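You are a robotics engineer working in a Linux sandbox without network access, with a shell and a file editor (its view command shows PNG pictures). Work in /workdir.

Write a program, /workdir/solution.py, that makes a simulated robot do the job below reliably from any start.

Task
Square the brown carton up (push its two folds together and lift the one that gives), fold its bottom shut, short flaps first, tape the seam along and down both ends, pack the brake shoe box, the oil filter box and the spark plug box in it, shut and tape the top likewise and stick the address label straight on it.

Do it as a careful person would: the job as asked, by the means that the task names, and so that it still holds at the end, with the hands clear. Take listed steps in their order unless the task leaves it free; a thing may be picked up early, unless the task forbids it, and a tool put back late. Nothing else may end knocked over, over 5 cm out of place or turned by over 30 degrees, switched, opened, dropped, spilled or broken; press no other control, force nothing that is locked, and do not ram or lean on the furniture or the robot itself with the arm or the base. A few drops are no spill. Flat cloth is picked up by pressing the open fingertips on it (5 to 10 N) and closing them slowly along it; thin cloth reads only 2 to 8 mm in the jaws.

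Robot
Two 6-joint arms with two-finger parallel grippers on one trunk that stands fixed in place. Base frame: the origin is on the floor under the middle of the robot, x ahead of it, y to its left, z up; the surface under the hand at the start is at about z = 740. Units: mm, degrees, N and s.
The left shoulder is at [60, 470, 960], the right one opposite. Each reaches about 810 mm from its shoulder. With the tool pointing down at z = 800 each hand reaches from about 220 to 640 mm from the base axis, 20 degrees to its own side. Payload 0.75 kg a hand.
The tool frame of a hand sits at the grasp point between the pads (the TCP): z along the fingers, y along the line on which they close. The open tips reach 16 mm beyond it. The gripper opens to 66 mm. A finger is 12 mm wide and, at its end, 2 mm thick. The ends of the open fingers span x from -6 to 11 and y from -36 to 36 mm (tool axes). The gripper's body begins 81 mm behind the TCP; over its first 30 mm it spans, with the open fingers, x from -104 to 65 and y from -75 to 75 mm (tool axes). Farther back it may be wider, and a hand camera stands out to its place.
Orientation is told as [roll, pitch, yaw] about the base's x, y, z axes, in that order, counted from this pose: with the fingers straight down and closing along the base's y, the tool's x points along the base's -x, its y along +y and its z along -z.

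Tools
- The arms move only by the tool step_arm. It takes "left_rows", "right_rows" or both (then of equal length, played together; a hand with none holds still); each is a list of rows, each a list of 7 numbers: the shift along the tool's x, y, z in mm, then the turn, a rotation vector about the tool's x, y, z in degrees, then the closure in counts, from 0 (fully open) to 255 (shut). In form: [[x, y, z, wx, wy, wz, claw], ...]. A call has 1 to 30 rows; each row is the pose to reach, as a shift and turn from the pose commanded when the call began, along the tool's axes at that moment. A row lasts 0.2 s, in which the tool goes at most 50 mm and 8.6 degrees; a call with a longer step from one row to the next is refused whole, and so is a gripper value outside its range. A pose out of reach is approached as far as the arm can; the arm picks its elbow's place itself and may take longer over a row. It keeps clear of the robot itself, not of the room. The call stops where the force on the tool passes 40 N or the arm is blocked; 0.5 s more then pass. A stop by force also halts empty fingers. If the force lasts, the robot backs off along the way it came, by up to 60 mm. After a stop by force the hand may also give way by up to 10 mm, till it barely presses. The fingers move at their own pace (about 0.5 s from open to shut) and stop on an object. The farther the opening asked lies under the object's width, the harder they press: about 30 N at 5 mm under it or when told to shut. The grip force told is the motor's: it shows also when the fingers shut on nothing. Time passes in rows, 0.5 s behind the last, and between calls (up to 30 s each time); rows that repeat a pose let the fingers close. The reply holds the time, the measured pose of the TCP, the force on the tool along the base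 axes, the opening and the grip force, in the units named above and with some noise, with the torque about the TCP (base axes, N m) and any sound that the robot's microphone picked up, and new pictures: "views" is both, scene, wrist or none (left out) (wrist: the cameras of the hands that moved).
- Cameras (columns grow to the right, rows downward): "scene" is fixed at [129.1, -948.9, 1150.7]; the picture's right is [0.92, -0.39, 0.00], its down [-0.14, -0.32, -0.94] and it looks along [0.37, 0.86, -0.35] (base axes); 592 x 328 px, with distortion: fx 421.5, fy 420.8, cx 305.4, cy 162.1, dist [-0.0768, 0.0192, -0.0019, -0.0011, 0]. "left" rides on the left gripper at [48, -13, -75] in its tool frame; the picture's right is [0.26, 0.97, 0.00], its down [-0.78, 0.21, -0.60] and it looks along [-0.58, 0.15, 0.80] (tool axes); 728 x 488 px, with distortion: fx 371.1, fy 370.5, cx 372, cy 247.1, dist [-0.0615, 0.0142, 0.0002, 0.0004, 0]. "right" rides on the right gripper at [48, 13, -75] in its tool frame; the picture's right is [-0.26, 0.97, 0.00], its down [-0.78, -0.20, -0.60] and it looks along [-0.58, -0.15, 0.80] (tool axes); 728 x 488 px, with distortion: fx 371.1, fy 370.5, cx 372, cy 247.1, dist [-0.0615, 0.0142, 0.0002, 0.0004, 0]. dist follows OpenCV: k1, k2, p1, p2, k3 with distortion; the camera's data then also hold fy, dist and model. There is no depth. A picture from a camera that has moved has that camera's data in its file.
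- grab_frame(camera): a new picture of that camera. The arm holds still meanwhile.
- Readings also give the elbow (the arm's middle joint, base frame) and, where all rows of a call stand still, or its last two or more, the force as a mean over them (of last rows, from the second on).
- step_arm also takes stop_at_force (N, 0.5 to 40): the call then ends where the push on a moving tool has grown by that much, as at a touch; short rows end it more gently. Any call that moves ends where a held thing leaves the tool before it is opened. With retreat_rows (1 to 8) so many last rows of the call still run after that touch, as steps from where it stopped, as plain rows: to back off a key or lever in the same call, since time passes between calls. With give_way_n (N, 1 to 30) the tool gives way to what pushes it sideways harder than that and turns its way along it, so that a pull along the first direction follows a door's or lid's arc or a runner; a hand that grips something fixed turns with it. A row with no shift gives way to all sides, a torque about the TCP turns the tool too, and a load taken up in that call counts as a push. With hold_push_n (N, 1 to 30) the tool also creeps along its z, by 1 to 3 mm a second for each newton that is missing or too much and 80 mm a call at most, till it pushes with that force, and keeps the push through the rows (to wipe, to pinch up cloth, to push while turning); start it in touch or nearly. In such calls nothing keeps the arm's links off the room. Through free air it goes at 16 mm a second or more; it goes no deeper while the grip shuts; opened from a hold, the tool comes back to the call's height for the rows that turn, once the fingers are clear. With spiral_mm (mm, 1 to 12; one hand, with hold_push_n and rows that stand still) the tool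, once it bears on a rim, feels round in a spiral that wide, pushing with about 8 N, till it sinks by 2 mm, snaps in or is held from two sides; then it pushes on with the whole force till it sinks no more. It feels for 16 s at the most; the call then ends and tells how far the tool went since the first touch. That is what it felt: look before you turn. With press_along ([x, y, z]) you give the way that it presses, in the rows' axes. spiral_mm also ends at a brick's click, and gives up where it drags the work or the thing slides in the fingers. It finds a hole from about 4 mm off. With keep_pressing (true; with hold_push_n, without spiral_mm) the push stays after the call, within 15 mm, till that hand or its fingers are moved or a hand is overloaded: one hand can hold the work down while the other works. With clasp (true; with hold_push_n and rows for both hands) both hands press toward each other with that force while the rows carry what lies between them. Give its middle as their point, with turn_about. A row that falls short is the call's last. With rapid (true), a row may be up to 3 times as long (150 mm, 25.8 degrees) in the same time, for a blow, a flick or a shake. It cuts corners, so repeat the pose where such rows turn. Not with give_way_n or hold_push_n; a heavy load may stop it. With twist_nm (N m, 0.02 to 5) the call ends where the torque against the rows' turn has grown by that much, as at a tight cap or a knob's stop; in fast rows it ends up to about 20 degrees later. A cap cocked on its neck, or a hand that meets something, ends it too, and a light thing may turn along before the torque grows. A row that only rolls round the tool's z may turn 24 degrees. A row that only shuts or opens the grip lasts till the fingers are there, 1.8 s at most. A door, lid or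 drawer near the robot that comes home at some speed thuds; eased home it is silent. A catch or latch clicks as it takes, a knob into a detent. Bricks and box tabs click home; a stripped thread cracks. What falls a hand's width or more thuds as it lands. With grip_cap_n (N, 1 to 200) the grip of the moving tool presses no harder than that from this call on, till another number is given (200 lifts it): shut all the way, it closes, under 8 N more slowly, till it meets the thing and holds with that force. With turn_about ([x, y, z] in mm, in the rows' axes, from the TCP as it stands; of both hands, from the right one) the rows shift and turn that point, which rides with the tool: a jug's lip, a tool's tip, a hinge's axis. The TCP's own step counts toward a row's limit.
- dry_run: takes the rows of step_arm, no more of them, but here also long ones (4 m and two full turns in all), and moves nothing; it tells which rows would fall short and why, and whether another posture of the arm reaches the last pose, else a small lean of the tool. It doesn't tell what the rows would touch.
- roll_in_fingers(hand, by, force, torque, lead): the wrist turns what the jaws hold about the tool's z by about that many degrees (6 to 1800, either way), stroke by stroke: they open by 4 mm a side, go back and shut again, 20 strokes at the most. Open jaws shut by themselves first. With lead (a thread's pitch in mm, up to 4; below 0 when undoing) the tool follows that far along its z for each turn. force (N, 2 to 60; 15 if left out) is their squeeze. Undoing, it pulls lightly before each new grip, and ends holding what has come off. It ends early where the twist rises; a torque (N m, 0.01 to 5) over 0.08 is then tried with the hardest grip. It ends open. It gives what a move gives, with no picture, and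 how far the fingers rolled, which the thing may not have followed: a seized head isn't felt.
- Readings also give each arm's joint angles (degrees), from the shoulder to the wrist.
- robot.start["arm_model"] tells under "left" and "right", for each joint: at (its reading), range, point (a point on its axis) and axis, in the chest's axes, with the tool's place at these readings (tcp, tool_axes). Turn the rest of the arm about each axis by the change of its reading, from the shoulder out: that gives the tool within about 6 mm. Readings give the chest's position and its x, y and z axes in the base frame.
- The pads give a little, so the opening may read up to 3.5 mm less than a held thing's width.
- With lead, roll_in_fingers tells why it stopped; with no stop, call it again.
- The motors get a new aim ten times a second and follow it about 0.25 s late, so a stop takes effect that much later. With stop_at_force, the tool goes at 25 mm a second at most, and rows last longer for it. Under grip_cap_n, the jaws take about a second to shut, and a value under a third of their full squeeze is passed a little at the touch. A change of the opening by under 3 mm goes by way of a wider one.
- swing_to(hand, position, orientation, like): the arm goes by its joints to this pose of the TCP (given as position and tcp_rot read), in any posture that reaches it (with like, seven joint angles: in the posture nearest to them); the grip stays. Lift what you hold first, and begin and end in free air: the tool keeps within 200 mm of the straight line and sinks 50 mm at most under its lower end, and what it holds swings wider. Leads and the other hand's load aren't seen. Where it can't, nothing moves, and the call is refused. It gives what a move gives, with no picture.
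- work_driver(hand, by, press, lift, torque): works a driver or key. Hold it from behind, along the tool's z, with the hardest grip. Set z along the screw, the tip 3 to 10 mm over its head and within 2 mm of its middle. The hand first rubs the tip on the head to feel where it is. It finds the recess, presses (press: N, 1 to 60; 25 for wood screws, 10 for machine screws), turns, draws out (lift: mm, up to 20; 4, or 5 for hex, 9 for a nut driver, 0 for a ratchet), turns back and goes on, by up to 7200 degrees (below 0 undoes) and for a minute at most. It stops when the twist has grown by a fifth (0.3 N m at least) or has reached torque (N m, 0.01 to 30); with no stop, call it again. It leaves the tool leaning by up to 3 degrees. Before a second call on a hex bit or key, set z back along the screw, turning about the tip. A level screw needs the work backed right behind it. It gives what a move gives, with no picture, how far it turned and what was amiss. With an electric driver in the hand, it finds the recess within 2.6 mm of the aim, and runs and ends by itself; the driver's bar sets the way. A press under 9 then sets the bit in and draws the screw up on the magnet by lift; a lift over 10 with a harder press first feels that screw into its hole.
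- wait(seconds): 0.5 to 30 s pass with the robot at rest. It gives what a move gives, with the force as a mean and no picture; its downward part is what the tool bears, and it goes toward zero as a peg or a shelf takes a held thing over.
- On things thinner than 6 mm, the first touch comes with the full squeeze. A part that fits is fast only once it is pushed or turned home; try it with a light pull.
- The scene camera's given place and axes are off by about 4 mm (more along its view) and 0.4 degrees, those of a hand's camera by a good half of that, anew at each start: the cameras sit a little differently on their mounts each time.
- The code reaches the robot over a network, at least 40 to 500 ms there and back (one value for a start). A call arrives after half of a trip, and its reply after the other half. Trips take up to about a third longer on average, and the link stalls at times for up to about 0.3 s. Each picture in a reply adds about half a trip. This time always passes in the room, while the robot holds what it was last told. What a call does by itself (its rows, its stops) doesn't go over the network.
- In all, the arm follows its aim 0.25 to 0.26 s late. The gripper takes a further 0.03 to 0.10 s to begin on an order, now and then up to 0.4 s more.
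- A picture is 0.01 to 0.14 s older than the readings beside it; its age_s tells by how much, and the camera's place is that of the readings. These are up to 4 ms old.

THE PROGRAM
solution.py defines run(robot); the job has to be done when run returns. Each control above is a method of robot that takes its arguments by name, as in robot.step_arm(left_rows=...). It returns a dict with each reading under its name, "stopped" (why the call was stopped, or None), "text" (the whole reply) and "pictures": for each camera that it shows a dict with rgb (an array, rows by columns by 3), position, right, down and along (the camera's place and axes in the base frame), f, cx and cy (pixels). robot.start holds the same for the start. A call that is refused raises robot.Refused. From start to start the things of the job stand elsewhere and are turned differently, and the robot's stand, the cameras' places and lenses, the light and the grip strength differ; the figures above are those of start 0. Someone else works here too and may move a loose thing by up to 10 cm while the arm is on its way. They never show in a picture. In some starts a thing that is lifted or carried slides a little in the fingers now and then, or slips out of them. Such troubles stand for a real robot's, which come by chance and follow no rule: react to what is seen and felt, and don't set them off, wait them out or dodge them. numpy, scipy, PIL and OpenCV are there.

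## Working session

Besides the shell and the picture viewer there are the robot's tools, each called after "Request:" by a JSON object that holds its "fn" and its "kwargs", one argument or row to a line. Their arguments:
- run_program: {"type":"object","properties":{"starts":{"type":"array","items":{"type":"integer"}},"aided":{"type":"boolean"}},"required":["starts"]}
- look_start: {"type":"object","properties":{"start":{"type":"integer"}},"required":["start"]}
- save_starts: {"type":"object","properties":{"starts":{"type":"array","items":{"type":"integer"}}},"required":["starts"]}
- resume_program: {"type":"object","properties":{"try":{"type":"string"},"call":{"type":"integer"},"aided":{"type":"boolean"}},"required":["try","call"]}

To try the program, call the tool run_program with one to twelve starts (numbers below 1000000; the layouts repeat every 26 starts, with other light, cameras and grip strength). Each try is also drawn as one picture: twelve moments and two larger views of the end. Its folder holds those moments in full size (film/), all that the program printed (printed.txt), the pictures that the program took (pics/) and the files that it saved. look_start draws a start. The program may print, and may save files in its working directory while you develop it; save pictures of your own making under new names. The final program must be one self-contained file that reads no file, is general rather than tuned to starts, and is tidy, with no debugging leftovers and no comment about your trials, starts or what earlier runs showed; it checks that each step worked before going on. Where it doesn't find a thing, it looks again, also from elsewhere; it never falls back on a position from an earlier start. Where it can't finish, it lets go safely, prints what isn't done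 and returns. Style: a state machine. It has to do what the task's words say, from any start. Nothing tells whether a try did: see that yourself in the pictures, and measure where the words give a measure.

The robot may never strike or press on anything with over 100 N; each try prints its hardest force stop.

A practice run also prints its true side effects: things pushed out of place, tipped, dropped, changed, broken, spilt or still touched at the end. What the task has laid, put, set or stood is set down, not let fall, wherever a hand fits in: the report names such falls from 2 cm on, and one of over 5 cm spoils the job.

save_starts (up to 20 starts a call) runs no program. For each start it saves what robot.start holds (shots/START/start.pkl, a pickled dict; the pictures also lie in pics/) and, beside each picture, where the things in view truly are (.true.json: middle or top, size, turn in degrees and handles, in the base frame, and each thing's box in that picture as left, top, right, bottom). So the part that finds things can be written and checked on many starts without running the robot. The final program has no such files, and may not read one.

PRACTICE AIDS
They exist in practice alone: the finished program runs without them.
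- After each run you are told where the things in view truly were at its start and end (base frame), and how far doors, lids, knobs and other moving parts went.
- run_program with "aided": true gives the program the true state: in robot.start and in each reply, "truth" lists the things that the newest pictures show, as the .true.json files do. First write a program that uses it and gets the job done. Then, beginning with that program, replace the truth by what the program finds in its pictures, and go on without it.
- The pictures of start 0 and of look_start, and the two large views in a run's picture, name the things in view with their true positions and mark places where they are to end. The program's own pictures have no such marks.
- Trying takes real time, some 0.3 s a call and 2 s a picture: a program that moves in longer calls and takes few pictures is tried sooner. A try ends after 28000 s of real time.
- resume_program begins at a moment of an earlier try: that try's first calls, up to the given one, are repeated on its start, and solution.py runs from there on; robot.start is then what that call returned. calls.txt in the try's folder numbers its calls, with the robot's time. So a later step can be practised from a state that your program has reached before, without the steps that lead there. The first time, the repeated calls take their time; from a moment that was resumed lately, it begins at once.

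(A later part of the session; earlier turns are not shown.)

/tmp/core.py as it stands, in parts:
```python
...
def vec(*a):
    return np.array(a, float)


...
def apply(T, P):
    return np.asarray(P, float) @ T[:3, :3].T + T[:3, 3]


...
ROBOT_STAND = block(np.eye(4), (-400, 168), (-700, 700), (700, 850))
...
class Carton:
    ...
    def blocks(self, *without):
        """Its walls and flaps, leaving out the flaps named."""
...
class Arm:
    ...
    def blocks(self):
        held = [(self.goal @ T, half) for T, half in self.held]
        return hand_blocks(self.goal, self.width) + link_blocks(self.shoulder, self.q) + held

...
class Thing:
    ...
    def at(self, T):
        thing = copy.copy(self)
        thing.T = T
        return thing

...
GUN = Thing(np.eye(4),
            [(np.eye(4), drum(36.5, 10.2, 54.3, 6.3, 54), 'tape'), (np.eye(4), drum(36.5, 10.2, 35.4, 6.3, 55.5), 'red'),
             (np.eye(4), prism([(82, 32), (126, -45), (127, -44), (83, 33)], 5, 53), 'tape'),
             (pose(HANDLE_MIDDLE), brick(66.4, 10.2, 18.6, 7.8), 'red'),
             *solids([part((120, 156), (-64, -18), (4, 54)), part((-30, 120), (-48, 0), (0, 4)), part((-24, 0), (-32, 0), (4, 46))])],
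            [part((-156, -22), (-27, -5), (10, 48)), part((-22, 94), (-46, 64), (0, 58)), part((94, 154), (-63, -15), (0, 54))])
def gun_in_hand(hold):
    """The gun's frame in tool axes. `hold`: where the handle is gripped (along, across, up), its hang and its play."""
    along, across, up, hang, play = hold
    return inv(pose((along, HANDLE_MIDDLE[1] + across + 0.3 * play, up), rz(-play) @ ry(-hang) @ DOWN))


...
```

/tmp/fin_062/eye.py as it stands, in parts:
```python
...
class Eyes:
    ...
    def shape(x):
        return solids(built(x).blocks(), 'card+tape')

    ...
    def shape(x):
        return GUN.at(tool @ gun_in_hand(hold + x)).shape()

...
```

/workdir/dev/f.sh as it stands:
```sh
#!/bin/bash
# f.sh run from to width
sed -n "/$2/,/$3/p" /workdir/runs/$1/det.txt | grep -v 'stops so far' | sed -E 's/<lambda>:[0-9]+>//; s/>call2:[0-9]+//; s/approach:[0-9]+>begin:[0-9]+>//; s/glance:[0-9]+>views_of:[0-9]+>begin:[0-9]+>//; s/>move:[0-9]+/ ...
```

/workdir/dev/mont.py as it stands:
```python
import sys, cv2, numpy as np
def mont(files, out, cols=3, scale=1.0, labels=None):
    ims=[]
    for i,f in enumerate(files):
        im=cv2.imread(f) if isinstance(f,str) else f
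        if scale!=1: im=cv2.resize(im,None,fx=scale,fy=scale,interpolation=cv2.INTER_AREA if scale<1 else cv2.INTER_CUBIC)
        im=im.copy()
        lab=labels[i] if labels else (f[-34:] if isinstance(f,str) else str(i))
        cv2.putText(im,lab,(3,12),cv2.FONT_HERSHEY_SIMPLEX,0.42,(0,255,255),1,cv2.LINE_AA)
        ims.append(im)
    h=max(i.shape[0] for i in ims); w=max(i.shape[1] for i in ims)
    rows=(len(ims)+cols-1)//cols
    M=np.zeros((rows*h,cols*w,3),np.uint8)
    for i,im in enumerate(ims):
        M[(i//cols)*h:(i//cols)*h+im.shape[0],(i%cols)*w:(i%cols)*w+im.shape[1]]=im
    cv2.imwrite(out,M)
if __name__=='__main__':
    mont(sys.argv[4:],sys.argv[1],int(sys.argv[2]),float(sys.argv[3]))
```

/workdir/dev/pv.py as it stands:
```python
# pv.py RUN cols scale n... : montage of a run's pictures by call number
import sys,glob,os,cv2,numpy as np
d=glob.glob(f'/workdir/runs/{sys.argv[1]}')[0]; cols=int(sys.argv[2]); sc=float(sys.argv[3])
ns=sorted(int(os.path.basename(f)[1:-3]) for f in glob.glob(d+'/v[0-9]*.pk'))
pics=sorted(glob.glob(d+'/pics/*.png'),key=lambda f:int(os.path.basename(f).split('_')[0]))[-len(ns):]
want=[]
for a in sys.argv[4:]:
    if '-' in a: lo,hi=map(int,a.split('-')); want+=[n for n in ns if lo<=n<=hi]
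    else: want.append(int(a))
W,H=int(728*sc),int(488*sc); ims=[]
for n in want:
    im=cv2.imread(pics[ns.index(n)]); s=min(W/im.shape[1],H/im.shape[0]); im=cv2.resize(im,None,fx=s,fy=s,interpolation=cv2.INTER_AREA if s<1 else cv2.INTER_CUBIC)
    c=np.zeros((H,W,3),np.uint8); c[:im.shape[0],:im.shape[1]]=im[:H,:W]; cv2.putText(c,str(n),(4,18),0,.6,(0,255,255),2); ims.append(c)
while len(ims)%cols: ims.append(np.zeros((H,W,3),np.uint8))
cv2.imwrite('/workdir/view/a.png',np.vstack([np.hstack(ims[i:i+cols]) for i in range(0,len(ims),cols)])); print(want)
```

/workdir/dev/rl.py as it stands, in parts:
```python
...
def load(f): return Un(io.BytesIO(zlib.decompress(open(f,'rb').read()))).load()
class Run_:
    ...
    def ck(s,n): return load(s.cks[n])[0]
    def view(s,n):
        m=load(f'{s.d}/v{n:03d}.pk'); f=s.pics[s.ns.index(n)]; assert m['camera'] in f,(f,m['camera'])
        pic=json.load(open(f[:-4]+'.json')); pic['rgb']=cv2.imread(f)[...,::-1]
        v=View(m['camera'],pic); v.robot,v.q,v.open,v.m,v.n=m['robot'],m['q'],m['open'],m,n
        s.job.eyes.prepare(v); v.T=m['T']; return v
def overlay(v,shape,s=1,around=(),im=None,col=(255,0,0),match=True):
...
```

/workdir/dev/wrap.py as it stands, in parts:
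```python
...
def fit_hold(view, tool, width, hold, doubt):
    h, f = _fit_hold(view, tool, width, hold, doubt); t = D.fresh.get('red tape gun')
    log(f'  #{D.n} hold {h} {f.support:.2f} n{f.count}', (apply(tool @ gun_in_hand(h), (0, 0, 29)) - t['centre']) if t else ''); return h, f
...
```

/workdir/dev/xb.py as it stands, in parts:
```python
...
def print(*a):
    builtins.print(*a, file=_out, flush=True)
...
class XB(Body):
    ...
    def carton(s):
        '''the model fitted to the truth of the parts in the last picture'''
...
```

View /workdir/view/a.png

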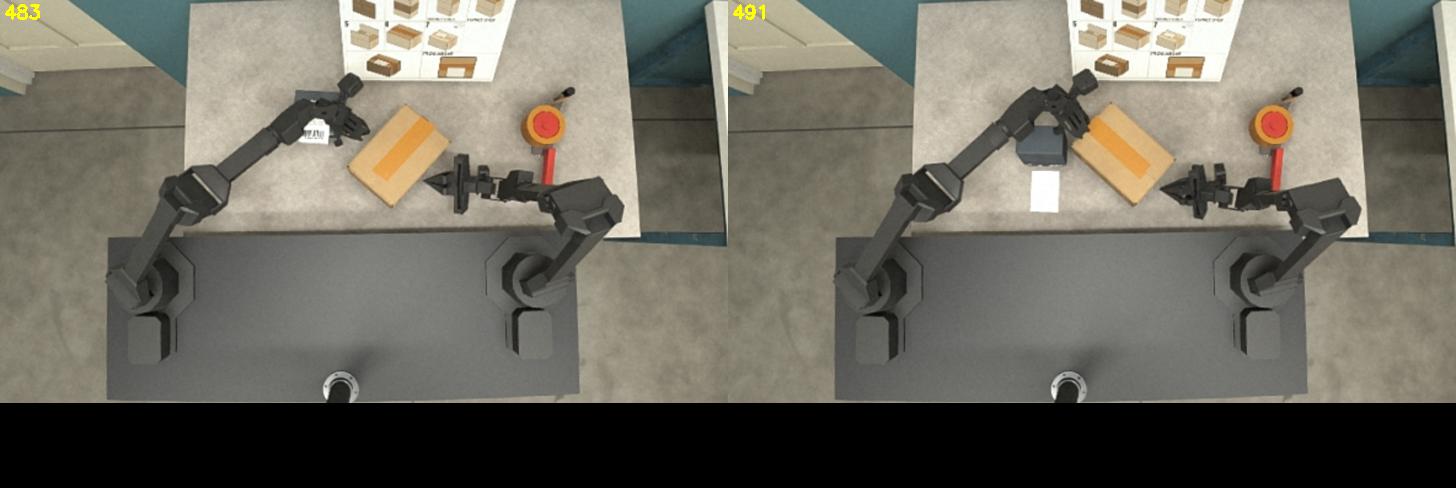

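```bash
cd /workdir/dev; grep ' hold ' ../runs/062_start71/out.txt | head -24 | cut -c1-100; cat > t_tmp.py <<'E'
from rl import *
R=Run_('062_start71')
ims=[]
hs=[n for n in R.ns if load(f'{R.d}/v{n:03d}.pk')['camera']=='right']
for n,h in ((153,None),(395,(-89.7,0,18.2,86.5,-1.6)),(406,(-81.2,0.2,9,93,-2.2)),(420,(-67.1,0.3,0.1,96.5,-6.6))):
    v=R.view(n); T,w=v.m['tool']['right']
    if h is None: h=v.m['hold']
    ims.append(overlay(v,GUN.at(T@gun_in_hand(vec(*h))).shape(),1))
cv2.imwrite('/workdir/view/a.png',np.vstack([np.hstack(ims[:2]),np.hstack(ims[2:])]))
E
python3 t_tmp.py; sed -n '/^def fit_hold/,$p' ../fin/eye.py
```

```text
  #152 hold [-94.8   1.   24.6  69.5   0.2] 0.45 n117 [ 3.6 -3.5  1.3]
  #158 hold [-96.3   0.4  24.9  84.8  -4.2] 0.47 n146 [ 1.8 -3.8  2.2]
  #161 hold [-100.6    1.9   21.2   85.6    2.5] 0.41 n137 [ 3.9 -0.8  0.2]
  #163 hold [-100.9    2.1   20.8   85.2    3.6] 0.37 n111 [ 3.8 -1.3 -0. ]
  #165 hold [-99.6   1.   22.1  84.3   3.6] 0.52 n165 [ 3.4 -3.1  0.6]
  #167 hold [-97.3  -0.5  24.   83.4   2.8] 0.48 n155 [ 1.1 -4.7  1.3]
  #170 hold [-98.    0.4  23.5  81.8  -1.7] 0.42 n135 [ 4.4 -6.  -0.1]
  #177 hold [-98.1   0.9  25.6  84.   -6.9] 0.40 n119 [-2.  -5.3  0.5]
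  #188 hold [-99.4   0.4  24.3  87.5  -3.2] 0.51 n172 [ 0.7 -5.4  0.7]
  #235 hold [-94.6   0.7  24.7  67.9  -0.6] 0.43 n94 [ 2.6 -5.6  3.4]
  #241 hold [-96.5   0.8  23.4  80.8  -1.4] 0.38 n120 [ 4.3 -4.7  1.6]
  #244 hold [-96.3  -0.5  24.5  81.5   1.7] 0.43 n137 [ 2.5 -3.7  3.2]
  #246 hold [-96.3  -0.7  24.7  81.7   2.3] 0.44 n136 [ 0.6 -4.   2.5]
  #249 hold [-97.1   0.   24.6  81.3  -1.3] 0.39 n122 [ 0.7 -5.1  1.6]
  #256 hold [-97.5   0.9  25.7  82.3  -6.7] 0.39 n113 [-1.5 -4.2  1.5]
  #265 hold [-98.7   0.3  25.   84.6  -2.5] 0.45 n152 [ 0.7 -6.8  1.1]
  #395 hold [-89.7   0.   18.2  86.5  -1.6] 0.19 n61 [ 8.1 -4.1  7.8]
  #401 hold [-88.3   0.   18.   88.   -2.8] 0.16 n51 [ 8.  -9.3  3.2]
  #404 hold [-88.6   0.1  17.3  88.2  -1. ] 0.16 n57 [ 8.  -9.6  3.9]
  #406 hold [-81.2   0.2   9.   93.   -2.2] 0.14 n52 [  7.3 -15.6   3.4]
  #408 hold [-77.5   0.2   6.   94.5  -2.7] 0.13 n44 [  6.  -18.2   4.3]
  #410 hold [-73.7   0.2   3.1  95.9  -3.5] 0.17 n58 [  5.5 -22.3   4.6]
  #413 hold [-71.7   0.3   2.3  96.5  -5.6] 0.17 n56 [  3.8 -24.7   5.6]
  #420 hold [-67.1   0.3   0.1  96.5  -6.6] 0.18 n54 [  0.9 -28.    3.3]
def fit_hold(view, tool, width, hold, doubt):
    """How the gun sits in the right hand, from that hand's picture."""
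    view.free = np.ones((view.h, view.w), np.float32)
    view.colours.smooth = 70 * np.log(cv2.GaussianBlur(view.colours.smooth, (0, 0), 1.2) + 6)
    finger = ((9, 0, 16), (9, 2, 16), (-2, 0, 16), (-2, 2, 16), (27, 30, -45), (27, 6, -45), (-20, 6, -45), (-20, 30, -45))
    fingers = [(tool, Solid([(x, side * (width / 2 + y), z) for x, y, z in finger]), None) for side in (-1, 1)]

    def shape(x):
        return GUN.at(tool @ gun_in_hand(hold + x)).shape()

    starts = [vec(0, 0, 0, hang, play) * np.array(doubt) for hang in (0, -1, 1) for play in (0, -1, 1)]
    fit = max((Fit([view], shape, doubt, fingers, (40, 25, 14, 8, 5), 1.0, start) for start in starts), key=lambda fit: fit.count)
    return hold + fit.x, fitTraceback (most recent call last):
  File "/workdir/dev/t_tmp.py", line 6, in <module>
    v=R.view(n); T,w=v.m['tool']['right']
  File "/workdir/dev/rl.py", line 19, in view
    m=load(f'{s.d}/v{n:03d}.pk'); f=s.pics[s.ns.index(n)]; assert m['camera'] in f,(f,m['camera'])
  File "/workdir/dev/rl.py", line 9, in load
    def load(f): return Un(io.BytesIO(zlib.decompress(open(f,'rb').read()))).load()
                                                      ~~~~^^^^^^^^
FileNotFoundError: [Errno 2] No such file or directory: '/workdir/runs/062_start71/v153.pk'
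```

View /workdir/view/a.png

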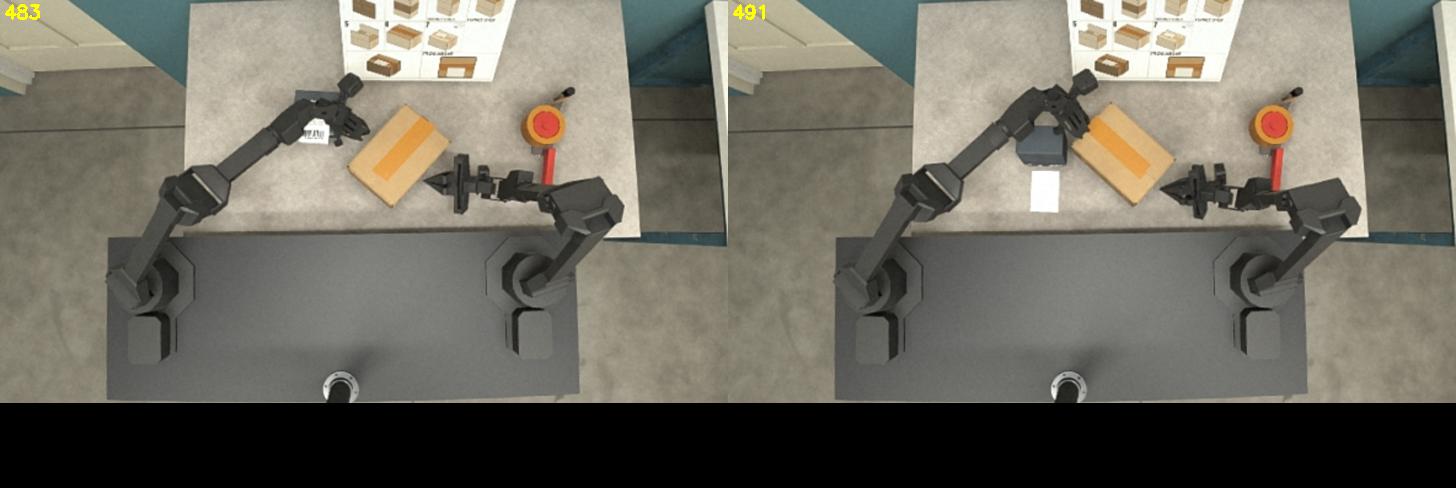

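```bash
cd /workdir/dev; sed -i 's/(153,None)/(152,(-94.8,1,24.6,69.5,0.2))/' t_tmp.py; python3 t_tmp.py && echo ok
```

```text
ok
```

View /workdir/view/a.png

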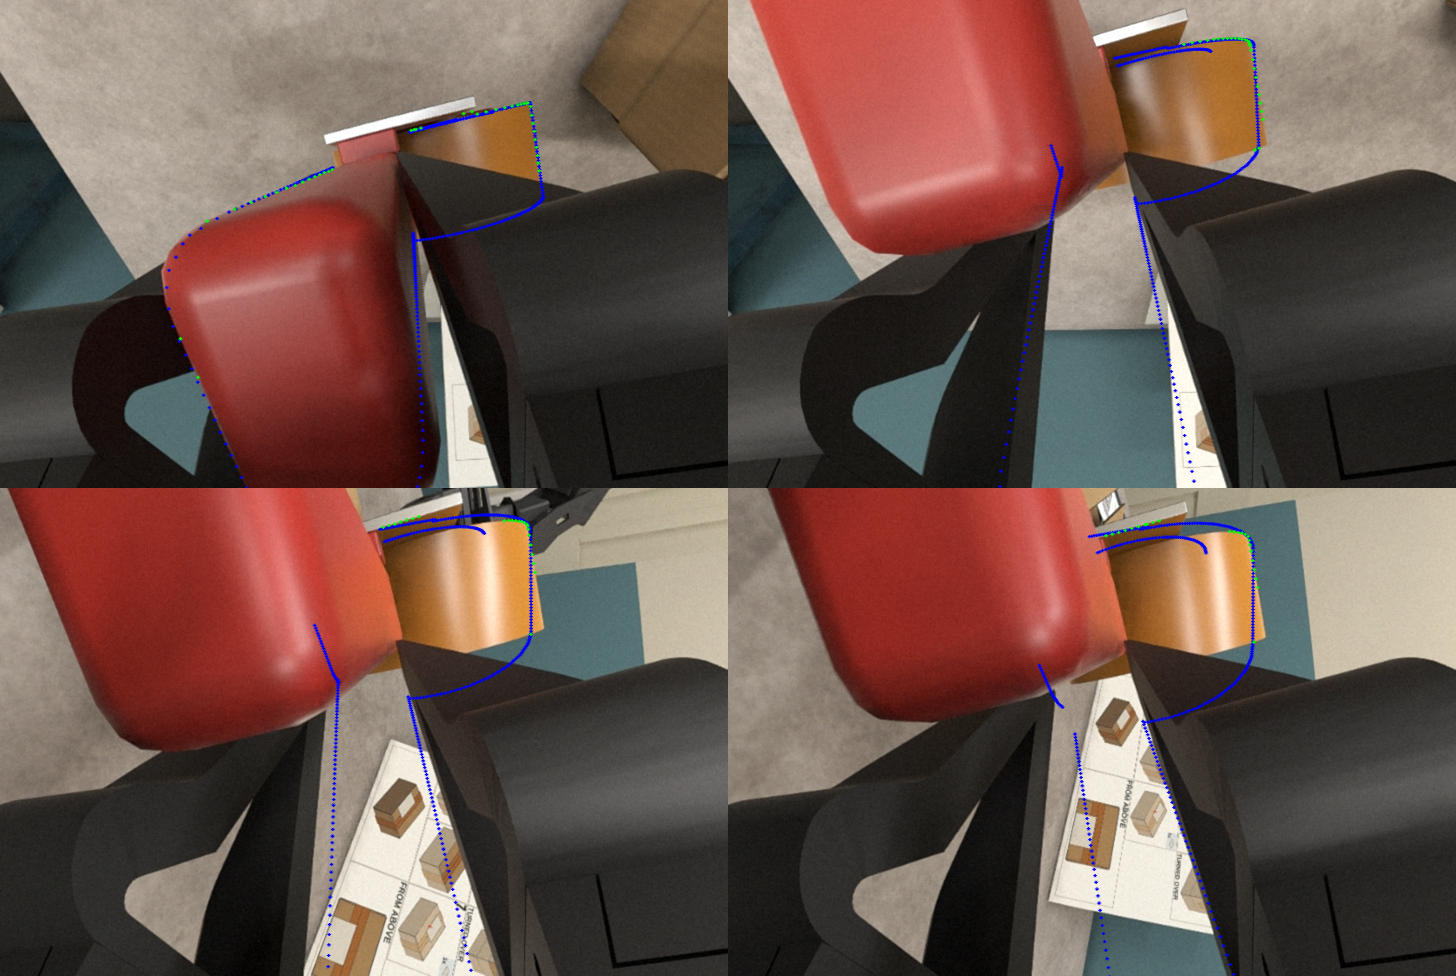

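```bash
cd /workdir/dev; cat > t_tmp.py <<'E'
from rl import *
R=Run_('062_start71')
ims=[]
for n in (395,401,420):
    v=R.view(n); T,w=v.m['tool']['right']; tr=v.m['truth'].get('red tape gun'); print(n,T[:3,3],np.round(T[:3,2],2),{k:tr[k] for k in tr if k not in('box','name')})
    res=[]
    for al in (-110,-97,-84):
      for up in (17,27,37,45):
        for hang in (70,85,100):
            v=R.view(n)
            h,f=fit_hold(v,T,w,vec(al,0,up,hang,-2),(8,.6,5,7,4)); res.append((f.count,round(f.support,2),h,apply(T@gun_in_hand(h),(0,0,29))-tr['centre']))
    res.sort(key=lambda r:-r[0])
    for r in res[:3]: print('  ',*r)
    ims.append(overlay(R.view(n),GUN.at(T@gun_in_hand(res[0][2])).shape(),.66))
    if n==401: break
cv2.imwrite('/workdir/view/a.png',np.hstack(ims))
E
time python3 t_tmp.py; ./f.sh 062_start71 '#145 t' '#152' 200
```

```text
395 [ 411.3 -437.2 1016.6] [ 0.2  0.1 -1. ] {'centre': [430.0, -410.0, 924.0], 'size': [307.0, 125.0, 58.0], 'yaw': 17.0, 'tilt': 57, 'foot_top_z': [779.0, 1068.0], 'handles': [[387.0, -442.0, 1002.0]]}
   133 0.73 [-93.3   0.   56.3  67.2  -0.2] [ 3.9 -3.5 -0.4]
   119 0.7 [-90.6   0.2  56.2  67.   -0.5] [ 3.  -4.4  1.9]
   93 0.56 [-93.7  -0.1  55.3  67.9  -0.2] [ 3.8 -3.5 -0.5]
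401 [ 316.2 -133.  1023.1] [ 0.2  0.9 -0.4] {'centre': [341.0, -43.0, 995.0], 'size': [307.0, 125.0, 58.0], 'yaw': 54.0, 'tilt': 82, 'foot_top_z': [872.0, 1118.0], 'handles': [[289.0, -119.0, 1017.0]]}
   102 0.55 [-95.1  -0.1  56.   68.7  -0.4] [5.8 1.9 2.1]
   101 0.6 [-87.9   0.4  55.9  68.4  -1.3] [ 2.3 -4.2  3.4]
   98 0.58 [-88.4   0.4  55.9  68.5  -1.2] [ 2.5 -3.7  3.3]
#145 t389 cpu73 == tape
146 t396 tape:2301>take_gun:2049>close_in:1877>begin:1781>travel:717 rows27 | r at[ 360 -451 827] lag[-0.9 -0.2 1.7] F[0 1 2] w66.0
 #147 sight tape [ 437 -411][ 0.4 -4 0.4] 
148 t398 tape:2301>take_gun:2050 rows5 | r at[ 361 -452 790] lag[-0.1 0.1 0.6] F[1 0 3] w54.0
149 t399 tape:2301>take_gun:2052 rows6 | r at[ 361 -453 754] lag[ 0.3 -1.2 -0 ] F[1 1 3] w54.0
150 t401 tape:2301>take_gun:2053>grip:695 rows4 | r at[ 362 -454 754] lag[ 1.1 -1.4 -0.5] F[-0 1 2] w21.7
151 t407 tape:2301>take_gun:2058 rows27 | r at[ 419 -436 1005] lag[-2.3 -2.8 -2.1] F[ -0 -1 -10] w21.7
 #152 hold [-94.8 1 24.6 69.5 0.2] 0.45 n117 [ 3.6 -3.5 1.3]
real	1m20.706s
user	1m20.626s
sys	0m0.308s
```

```bash
cd /workdir/dev; for s in 53 73 54; do echo "## $s"; grep -vE '==|sight' ../runs/062_start$s/out.txt | head -12 | cut -c1-260; done; python3 - <<'E'
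import glob,re,numpy as np
v=[]
for f in glob.glob('/workdir/runs/06[0-2]*/out.txt'):
    s=[float(m.group(1)) for m in re.finditer(r'hold \[.*?\] ([0-9.]+) n',open(f).read())]
    if s: print(f[14:26],len(s),np.percentile(s,[0,10,50]).round(2))
E
```

```text
## 53
  #31 TROUBLE the pictures do not agree survey:2151>need:1738
   (473,-321,-109) back[ 2.4  2.3 -0.3] front[ 2.1  2.7 -0.5] bb 0/0 fb 0 tape [ 517. -662.][ 3.8  2.6 -0.2] label[614. -22.][2.7 2.3 0.1] brake[487.  42.][2.3 3.1 0. ] oil f[582. 184.][2.1 2.8 0.4] spark[407. -62.][ 1.7  2.3 -0.4] leafl[ 755. -330.]
  #110 fit_carton r0.0 0.93 n472 moved [4.9 3.4] 3 (415,-307,-106) back[ 1.   3.4 -0.3] front[ 1.7  2.4 -0.5] lb 0/0 fb 0/0 shear 2/2 bb 0/0
  #123 fit_carton r0.0 0.97 n490 moved [29.3 10.4] -11 (439,-300,-104) back[ 1.3  3.6 -0.3] front[ 1.3  3.2 -0.5] lb 0/0 rb 0/0 fb 0/-0 bb 0/0 shear 2/2
  #136 fit_carton r0.0 0.98 n494 moved [25.8 14.3] -10 (436,-296,-103) back[ 1.7  3.3 -0.3] front[ 1.9  3.3 -0.5] lb 0/0 rb 0/0 fb 0/-0 bb 0/0 shear 2/2
  #149 fit_carton r0.0 0.98 n496 moved [24.9 16.3] -11 (435,-294,-104) back[ 1.2  3.5 -0.3] front[ 1.5  3.2 -0.5] lb 0/0 fb 0/-0 rb 0/0 bb 0/0 shear 2/2
  #149 TROUBLE the arms find no way to do it square:2171>approach:1830>begin:1780>need:1738
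  #159 fit_carton r0.0 0.97 n495 moved [-0.6  0.6] -0 (434,-293,-104) back[ 0.3  4.2 -0.3] front[ 1.3  3.7 -0.5] lb 0/0 rb 0/0 fb 0/-0 shear 2/2 bb 0/0
  #172 fit_carton r0.0 0.97 n484 moved [13.3  4.2] -3 (423,-306,-96) back[ 1.1  2.6 -0.3] front[ 1.5  2.8 -0.5] rb 0/0 lb 0/0 bb 0/0 shear 2/2 fb 0/-0
  #185 fit_carton r0.0 0.96 n478 moved [13.1  2.8] -3 (423,-307,-96) back[ 1.3  3.3 -0.3] front[ 0.9  3.4 -0.5] rb 0/0 lb 0/0 bb 0/0 shear 2/2 fb 0/-0
  #198 fit_carton r0.0 0.97 n461 moved [26.9 10.8] -9 (437,-299,-102) back[ 0.8  3.6 -0.3] front[ 1.   3.  -0.5] lb 0/0 rb 0/0 fb 0/-0 bb 0/0 shear 2/2
  #211 fit_carton r0.0 0.97 n465 moved [25.2 13.4] -10 (435,-297,-103) back[ 1.3  3.3 -0.3] front[ 1.1  3.4 -0.5] lb 0/0 rb 0/0 fb 0/-0 bb 0/0 shear 2/2
## 73
   (463,-248,4) front[ 2.4  5.5 -0.5] back[ 2.9  6.2 -0.3] lb 0/0 fb 0/0  tape [ 499. -527.][6.7 5.  0.9] label[594.  12.][1.3 8.1 1.1] brake[366. 169.][-1.   4.9  0.4] oil f[455. 126.][-0.5  6.  -0. ] spark[418.  -9.][0.6 5.6 0.4] leafl[ 731. -330.]
  #79 TROUBLE there is no place where the arms can work on the carton square:2168>drag_flat:2201>best_spot:1905>need:1738
  #89 fit_carton r0.0 0.94 n396 moved [ 0.  -0.5] -0 (463,-248,3) front[ 2.4  5.3 -0.5] fb 0/0 lb 0/0 bb 0/0 shear 2/2
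  #89 TROUBLE there is no place where the arms can work on the carton square:2168>drag_flat:2201>best_spot:1905>need:1738
  #99 fit_carton r0.0 0.96 n402 moved [0.5 0.7] 0 (464,-247,3) front[ 2.9  5.9 -0.5] fb 0/0 lb 0/0 bb 0/0 shear 2/2
  #99 TROUBLE there is no place where the arms can work on the carton square:2168>drag_flat:2201>best_spot:1905>need:1738
  #109 fit_carton r0.0 0.94 n385 moved [-0.3 -1. ] 0 (463,-249,4) front[ 2.6  4.5 -0.5] lb 0/0 fb 0/0 bb 0/0 shear 2/2
#116 t238 cpu44 END
## 54
   (337,-201,-90) back[-3.2 -1.1 -0.3] front[-3.1 -1.2 -0.5] bb 0/0 shear tape [ 361. -528.][-2.9 -1.6  0.3] label[469. 119.][-2.  -0.8 -0.1] brake[418. 253.][-3.3 -0.6  0.2] oil f[207. 120.][-3.4 -1.   0.3] spark[333.  24.][-3.3 -1.1 -0.3] leafl[ 632. -210.][
  #59 STOP stopped in row 1 (left hand): the held thing left the tool; the commanded pose is now the measured one in <lambda>:2654>make_room:2163>set_aside:2042>move_box:2008>begin:1781>travel:717>call2:2594
  #59 TROUBLE stopped in row 1 (left hand): the held thing left the tool; the commanded pose is now the measured one make_room:2163>set_aside:2042>move_box:2008>begin:1781>travel:717>send:692
  #69 fit_carton r0.0 0.75 n351 moved [ 1.  -0.3] -1 (338,-202,-91) back[-3.4 -1.5 -0.3] front[-0.9 -1.6 -0.5] rb 0/-0 bb 0/0 lb 0/0 shear 2/2 fb 0/0
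  #96 fit_carton r0.0 0.97 n377 moved [ 5.7 -2.4] 0 (336,-212,-87) back[-0.9 -1.2 -0.3] bb 0/0 lb 0/0 shear 2/2 fb 0/0
  #103 TROUBLE a pose was out of reach square:2175>play:669>move:665>send:692
  #114 fit_carton r0.0 0.82 n384 moved [-1.5 16.7] 1 (334,-196,-85) back[ 1.4 -0.4 -3.3] front[ 0.9  0.  -0.5] shear 2/3 lb 0/0 bb 0/0 fb 0/0
  #127 fit_carton r0.0 0.95 n386 moved [ 2.8 -3.2] -1 (333,-213,-88) back[-1.  -2.1 -0.3] front[-0.5 -1.3 -0.5] lb 0/0 shear 2/2 bb 0/0 fb 0/0
  #140 fit_carton r0.0 0.96 n375 moved [ 2.8 -1.9] 0 (333,-192,-87) back[-1.  -1.7 -0.3] bb 0/0 lb 0/0 shear 2/2 fb 0/0
  #153 fit_carton r0.0 0.98 n385 moved [ 4.1 -0.9] -1 (334,-211,-88) back[-1.6 -1.8 -0.3] front[-0.1 -1.  -0.5] bb 0/0 lb 0/0 shear 2/2 fb 0/0
  #166 fit_carton r0.0 0.96 n361 moved [ 2.2 -0.8] 0 (332,-191,-87) back[-1.9 -0.7 -0.3] bb 0/0 shear 2/2 lb 0/0 fb 0/0
  #173 TROUBLE a pose was out of reach square:2175>play:669>move:665>send:692
062_start65/ 35 [0.25 0.35 0.43]
062_start75/ 16 [0.34 0.34 0.4 ]
060_start0/o 9 [0.32 0.38 0.42]
060_start10/ 28 [0.33 0.35 0.43]
061_start26/ 16 [0.52 0.52 0.6 ]
062_start69/ 32 [0.35 0.39 0.46]
061_start36/ 34 [0.41 0.48 0.64]
060_start5/o 28 [0.28 0.3  0.36]
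062_start52/ 25 [0.41 0.43 0.48]
060_start11/ 35 [0.39 0.4  0.45]
062_start71/ 37 [0.13 0.16 0.18]
```

```bash
cd /workdir/dev; ./f.sh 062_start53 '^11[1-9] ' '#123' 250 | head -14; cat > t_tmp.py <<'E'
from rl import *
import matplotlib
E
python3 t_tmp.py 2>&1 | tail -1; cat > top.py <<'E'
# top view of a job's world
def topview(J,extra=(),s=1.0,title=''):
    im=np.full((int(700*s),int(1300*s),3),255,np.uint8)
    P=lambda p:(int((520-p[1])*s),int((800-p[0])*s))
    def box(T,half,col):
        c=apply(T,np.array(list(itertools.product((-1,1),repeat=3)))*half)
        cv2.polylines(im,[cv2.convexHull(np.array([P(p) for p in c]))],True,col,1,cv2.LINE_AA)
    for x in range(100,801,100): cv2.line(im,P((x,520)),P((x,-800)),(235,235,235)); cv2.putText(im,str(x),P((x,520)),0,.35,(0,0,0))
    for y in range(-700,501,100): cv2.line(im,P((100,y)),P((800,y)),(235,235,235)); cv2.putText(im,str(y),P((110,y)),0,.35,(0,0,0))
    for b in J.blocks()+[ROBOT_STAND]: box(*b,(0,0,0))
    for e in J.edges: cv2.line(im,P(apply(e,(0,-900,0))),P(apply(e,(0,900,0))),(0,160,0))
    for b in J.carton.blocks(): box(*b,(0,100,200))
    for bs,col in extra:
        for b in bs: box(*b,col)
    cv2.putText(im,title,(60,20),0,.6,(0,0,200)); return im
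E
cat > t_tmp.py <<'E'
from rl import *
exec(open('top.py').read())
ims=[]
for s,n in ((53,159),(73,79),(54,83),(52,482)):
    J=Run_(f'062_start{s}').ck(n); ims.append(topview(J,s=.6,title=str(s))); print(s,{h:a.offset for h,a in J.arm.items()})
cv2.imwrite('/workdir/view/a.png',np.vstack([np.hstack(ims[:2]),np.hstack(ims[2:])]))
E
python3 t_tmp.py
```

```text
111 t287 square:2168>drag_flat:2210>travel:717 rows22 | l at[ 347 -183 781] lag[ 0.4 0.4 -0.4] F[ 2 -3 3] w0.0
112 t292 square:2168>drag_flat:2210>travel:717 rows18 | r at[ 481 -433 782] lag[-2 -2.1 0.9] F[-8 -1 2] w0.0
114 t295 square:2168>drag_flat:2212 rows10 | l at[ 346 -185 753] lag[-0.5 -1.9 1.5] p[ 0 0 -7] F[-4 7 11] w0.0 | r at[ 480 -433 753] lag[-3.5 -2.4 1.5] p[ 0 0 -7] F[-5 -1 16] w0.0
115 t297 square:2168>drag_flat:2213 rows6 | l at[ 299 -208 743] lag[-16.9 -2.1 -8 ] p[-3.3 -2.3 -7 ] F[-3 12 9] w0.0 | r at[ 503 -415 751] lag[-1.4 -0 -0.4] p[ 3.3 2.3 -7 ] F[-9 -3 6] w0.0
116 t298 square:2168>drag_flat:2214>catch_up:731 rows4 | l at[ 299 -211 744] lag[-31.9 -7.8 -7.9] p[-3.3 -2.3 -7 ] F[-9 13 11] w0.0 | r at[ 506 -415 751] lag[-0.4 0.2 -0.4] p[ 3.3 2.3 -7 ] F[-9 -3 9] w0.0
117 t300 square:2168>drag_flat:2216 rows5 | l at[ 327 -205 748] lag[-3.5 -1 -3.2] F[-3 3 3] w0.0 | r at[ 506 -416 751] lag[ 0.2 -1 0.2] F[-6 -0 2] w0.0
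118 t302 square:2168>drag_flat:2217 rows5 | l at[ 316 -205 781] lag[ 0.4 0.6 -0.6] F[ 8 -11 -7] w0.0 | r at[ 503 -416 781] lag[-1.9 -0.8 0.3] F[ 0 0 -5] w0.0
119 t305 square:2168>drag_flat:2218>travel:717 rows12 | l at[ 375 -174 930] lag[ 1.1 -0.4 2.9] F[ 1 -2 -5] w66.0
121 t310 square:2168>drag_flat:2218>travel:717 rows15 | r at[ 355 -448 922] lag[ 0.7 -0 1.7] F[ 5 -4 -2] w65.6
 #123 fit_carton r0.0 0.97 n490 moved [29.3 10.4] -11 (439,-300,-104) back[ 1.3 3.6 -0.3] front[ 1.3 3.2 -0.5] lb 0/0 rb 0/0 fb 0/-0 bb 0/0 shear 2/2
ModuleNotFoundError: No module named 'matplotlib'
53 {'left': array([-0.7, -0.1,  0.4,  2.8, -0.2,  0.9]), 'right': array([ 0.1, -0.1,  0.9,  0.1, -1.2,  1. ])}
73 {'left': array([ 0.8, -0.8,  1. , -0.6,  0.3, -1.4]), 'right': array([ 0.3, -0.5,  0.5,  1.2, -1.5,  5. ])}
54 {'left': array([ 1. ,  0.4,  0.8, -2.7,  1.2, -1.6]), 'right': array([ 0.3,  0.1,  0.9, -1.1,  0.5,  0.4])}
52 {'left': array([ 0.9, -0.3,  0.3, -1.4,  2.3, -1.4]), 'right': array([ 0.9,  0.1, -0.1, -1.3, -1.3,  1.2])}
```

View /workdir/view/a.png

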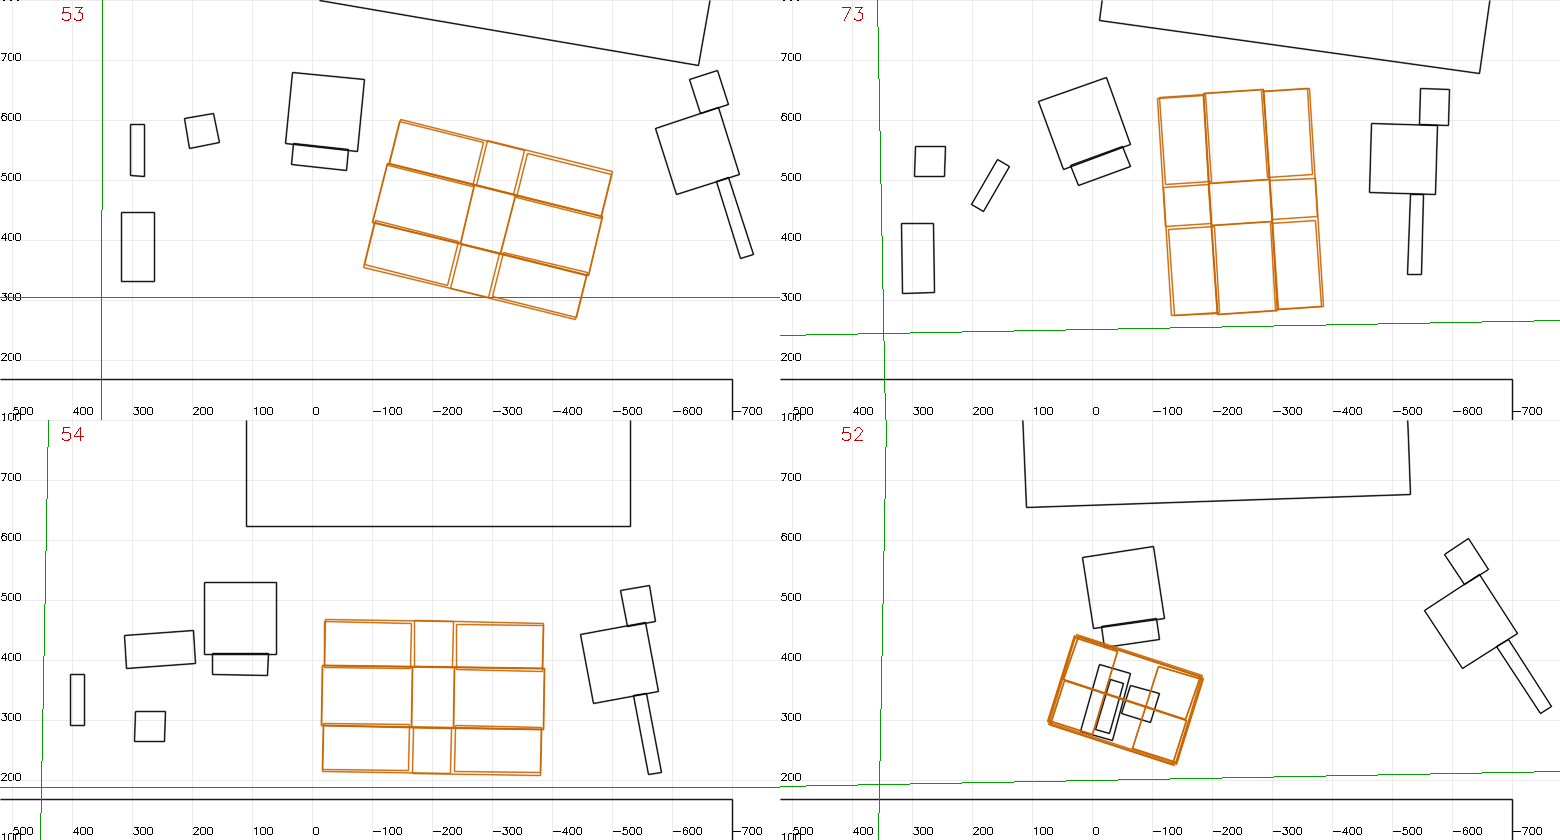

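```bash
cd /workdir/dev; ./f.sh 062_start75 '#130 t' '#227 t' 215 | grep -vE 'settle|travel|take_gun|lay_gun|leave_gun|let_go' | head -60; cat ../runs/062_start75/printed.txt | head; python3 pv.py 062_start75 3 0.7 182 184 185 224 226 227
```

```text
#130 t391 cpu60 == tape
 #132 sight tape [ 386 -606][5.4 2.4 0.7] 
 #138 hold [-92.9 0.4 24.8 67.3 -0.7] 0.45 n81 [6.5 0.6 2.3]
140 t421 tape:2302>carry_gun:2078 rows24 | r at[ 433 -156 961] lag[-5.1 0.1 -7.1] F[ 6 0 -1] w21.7
 #144 hold [-94.6 -0.2 24.6 80.5 -1.5] 0.53 n146 [2.5 2.3 3 ]
145 t427 tape:2303>roll:2299 rows1 | r at[ 390 -114 968] lag[1.8 2 4.2] F[-6 1 -7] w21.7
146 t430 tape:2305>roll:2299 rows11 heard: rip | r at[ 389 -124 924] lag[6.7 2.1 7.6] p[ 0 0 -6] F[-4 -1 -1] w22.0
 #147 hold [-95.4 -0.3 23.1 79.5 1.6] 0.35 n107 [6.1 0.5 3.1]
148 t435 tape:2309>roll:2299 rows11 | r at[ 368 -151 932] lag[ 0.5 -0.2 -1.3] p[ 0 0 -8.5] F[4 1 2] w21.7
 #149 hold [-95.1 -0.5 23.2 79.4 1.5] 0.35 n107 [ 5.8 -0.5 1.6]
150 t439 tape:2309>roll:2299 rows11 heard: rip, rip | r at[ 347 -185 931] lag[ 0.2 -0.1 -1 ] p[ 0 0 -8.5] F[4 1 4] w21.7
 #151 hold [-94.4 -0.6 23.7 79.3 1.1] 0.38 n113 [ 5.5 -0.8 1.5]
152 t443 tape:2309>roll:2299 rows10 heard: rip | r at[ 327 -220 930] lag[ 0.7 -0.6 -0.9] p[ 0 0 -8.5] F[1 3 2] w21.7
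 #153 hold [-94.4 -0.6 23.8 79.3 1 ] 0.42 n121 [ 4.5 -0.5 0.3]
154 t448 tape:2309>roll:2299 rows11 heard: rip | r at[ 306 -257 928] lag[ 0.2 -3.3 -1.1] p[ 0 0 -8.5] F[ 0 6 -2] w21.7
155 t451 tape:2310>roll:2299 rows13 | r at[ 295 -279 942] lag[ 2.9 -3.1 0.5] F[ 0 4 -7] w21.7
 #156 hold [-95.1 0.8 23.4 79.1 -2.2] 0.36 n96 [ 5.4 -1.7 -2.7]
157 t455 tape:2312>roll:2299 rows10 | r at[ 302 -277 918] lag[ 7.5 -4 4.4] F[-2 -7 -1] w21.7
158 t457 tape:2313>lift_off:2103 rows3 | l at[404 -77 923] lag[-2.9 -3.9 3.8] F[ 9 -10 7] w29.7
159 t458 tape:2313>lift_off:2104 rows4 | l at[407 -72 949] lag[ 0 1.8 -0.5] F[-11 12 -3] w29.7
161 t463 tape:2316 rows5 | l at[421 -62 892] lag[2.4 3.6 0.8] F[-11 11 3] w0.0
162 t465 tape:2317>roll:2299 rows5 | l at[424 -63 892] lag[4.8 2.3 0.5] p[-3.1 -5.1 -1.8] F[7 4 3] w0.0 | r at[ 306 -267 929] lag[ 6.1 -4.5 5.3] p[3.1 5.1 0 ] F[ -3 -10 4] w22.4
 #163 hold [-94.2 1.4 23.3 78.2 -5.9] 0.36 n90 [ 5.6 -1.8 -2.5]
164 t471 tape:2319>roll:2299 rows16 | l at[438 -54 892] lag[19.4 12.2 0.2] p[-3.1 -5.1 -1.8] F[ 0 16 4] w0.0 | r at[ 304 -274 881] lag[ 8.6 -3.8 13.9] p[3.1 5.1 0 ] F[-11 -19 14] w22.4
165 t476 tape:2320>roll:2299 rows20 heard: rip | l at[435 -57 892] lag[16.4 9.1 0.6] p[-1.5 -2.6 -0.9] F[2 8 2] w0.0 | r at[ 313 -257 893] lag[17.3 13.4 26.1] p[1.5 2.6 0 ] F[-2 -2 3] w22.8
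166 t480 tape:2320>roll:2299 rows20 heard: rip | l at[435 -57 892] lag[16.3 9.1 0.5] p[-1.5 -2.6 -0.9] F[1 8 3] w0.0 | r at[ 317 -246 907] lag[24.5 29.5 39.7] p[1.5 2.6 0 ] F[-6 -4 12] w22.8
167 t482 tape:2321 rows2 | l at[435 -56 892] lag[16.2 9.4 0.5] F[-6 11 0] w0.0 | r at[ 317 -246 907] lag[24.4 29.9 39.5] F[-3 -3 13] w22.8
168 t488 tape:2322>roll:2299 rows29 heard: rip, snap | r at[ 259 -330 1000] lag[2.2 4.7 1.3] F[ -2 2 -10] w21.7
169 t490 tape:2323 rows3 | l at[430 -45 893] lag[-0.9 -0.3 1.9] F[ 11 -10 -3] w0.0
 #174 hold [-92.4 0.4 24 74.9 -2.4] 0.61 n145 [8 0.6 2 ]
 #180 sight tape [ 379 -608][4.6 3.2 0.4] 
#180 t520 cpu69 == check_tape
 #185 fit_carton r0.0 0.72 n504 moved [ 4.4 -8.1] 2 (365,-171,-117) back[3.8 2.5 0.8] front[4.4 5.2 0.8] fb 50/90 lb 90/90 rb 90/90 bb 51/90
 #185 fit_carton r0.0 0.84 n568 moved [ 4.1 -8.2] 2 (364,-171,-117) back[3.3 2.2 0.8] front[4.2 5.3 0.8] fb 90/90 lb 90/90 rb 90/90 bb 90/90
 #185 fit_carton r0.0 0.68 n437 moved [ 4.9 -8.2] 2 (365,-171,-117) back[4.5 2.8 0.8] front[4.6 4.5 0.8] fb 25/90 lb 90/90 rb 90/90 bb 22/90
#185 t531 cpu70 == tape
189 t548 tape:2287 rows8 | l at[411 -95 923] lag[ 0.8 -0.1 4.1] p[ 0 0 -5] F[-2 4 7] w30.1
 #191 sight tape [ 381 -607][6.7 3.7 0.7] 
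 #197 hold [-91.9 0.6 24.1 66.9 -0.5] 0.46 n81 [6.1 1.1 1.4]
199 t575 tape:2302>carry_gun:2078 rows22 | r at[ 390 -252 963] lag[-0.8 -1.1 -6 ] F[ 2 -3 -1] w21.7
 #203 hold [-92.8 0.3 23.2 79.6 -1.8] 0.43 n118 [ 4.6 0.1 -0.4]
204 t581 tape:2303>roll:2299 rows1 | r at[ 343 -211 964] lag[ 2 -1 0.1] F[-2 4 -8] w21.7
205 t584 tape:2305>roll:2299 rows11 heard: rip | r at[ 339 -220 920] lag[4.6 0.4 4.3] p[ 0 0 -6] F[-2 -2 -1] w22.0
 #206 hold [-96.3 3.1 20 81 1.5] 0.43 n142 [ 6.6 -0.1 -4.1]
207 t588 tape:2309>roll:2299 rows9 heard: rip, rip | r at[ 324 -236 923] lag[-1.6 -0 -2.7] p[ 0 0 -8.5] F[2 2 4] w22.0
 #208 hold [-97.2 4.4 18.6 80.6 1.8] 0.44 n144 [ 9.1 -0.2 -6.4]
209 t592 tape:2309>roll:2299 rows8 heard: rip | r at[ 308 -264 922] lag[-1.8 -1.5 -1.9] p[ 0 0 -8.5] F[ 0 4 -2] w22.0
210 t596 tape:2310>roll:2299 rows13 | r at[ 296 -283 944] lag[-1.6 -0.8 -1.3] F[ 2 4 -8] w21.7
 #211 hold [-96.5 3.1 20.2 80.1 -2.5] 0.34 n102 [ 8 -1.8 -6.6]
212 t600 tape:2312>roll:2299 rows11 | r at[ 299 -283 913] lag[ 0.9 -1.6 -0.6] F[-1 -5 -2] w21.7
 #213 TROUBLE the left arm does not reach [414 -83 959] tape:2313>lift_off:2104
213 t602 tape:2313>lift_off:2103 rows3 | l at[411 -95 924] lag[ 1 -0.7 4.5] F[ 1 -0 4] w29.7
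 #216 hold [-96 2.3 21.5 80.2 -2.8] 0.34 n103 [ 7.1 -0.5 -5.9]
 #221 hold [-93.4 2.5 21.1 78.9 -3.5] 0.34 n91 [11.8 -4.1 2.4]
 #227 sight tape [ 382 -607][5.1 2.2 0.7] 
#227 t635 cpu78 == check_tape
tape: the strip of tape is not complete
tape: the left arm does not reach [414. -83. 959.]
tape: the strip of tape is not complete
Not done: shutting and taping the bottom, packing the brake shoe box, packing the oil filter box, packing the spark plug box, shutting and taping the top, sticking the label on straightTraceback (most recent call last):
  File "/workdir/dev/pv.py", line 12, in <module>
    im=cv2.imread(pics[ns.index(n)]); s=min(W/im.shape[1],H/im.shape[0]); im=cv2.resize(im,None,fx=s,fy=s,interpolation=cv2.INTER_AREA if s<1 else cv2.INTER_CUBIC)
                       ~~~~~~~~^^^
ValueError: 224 is not in list
```

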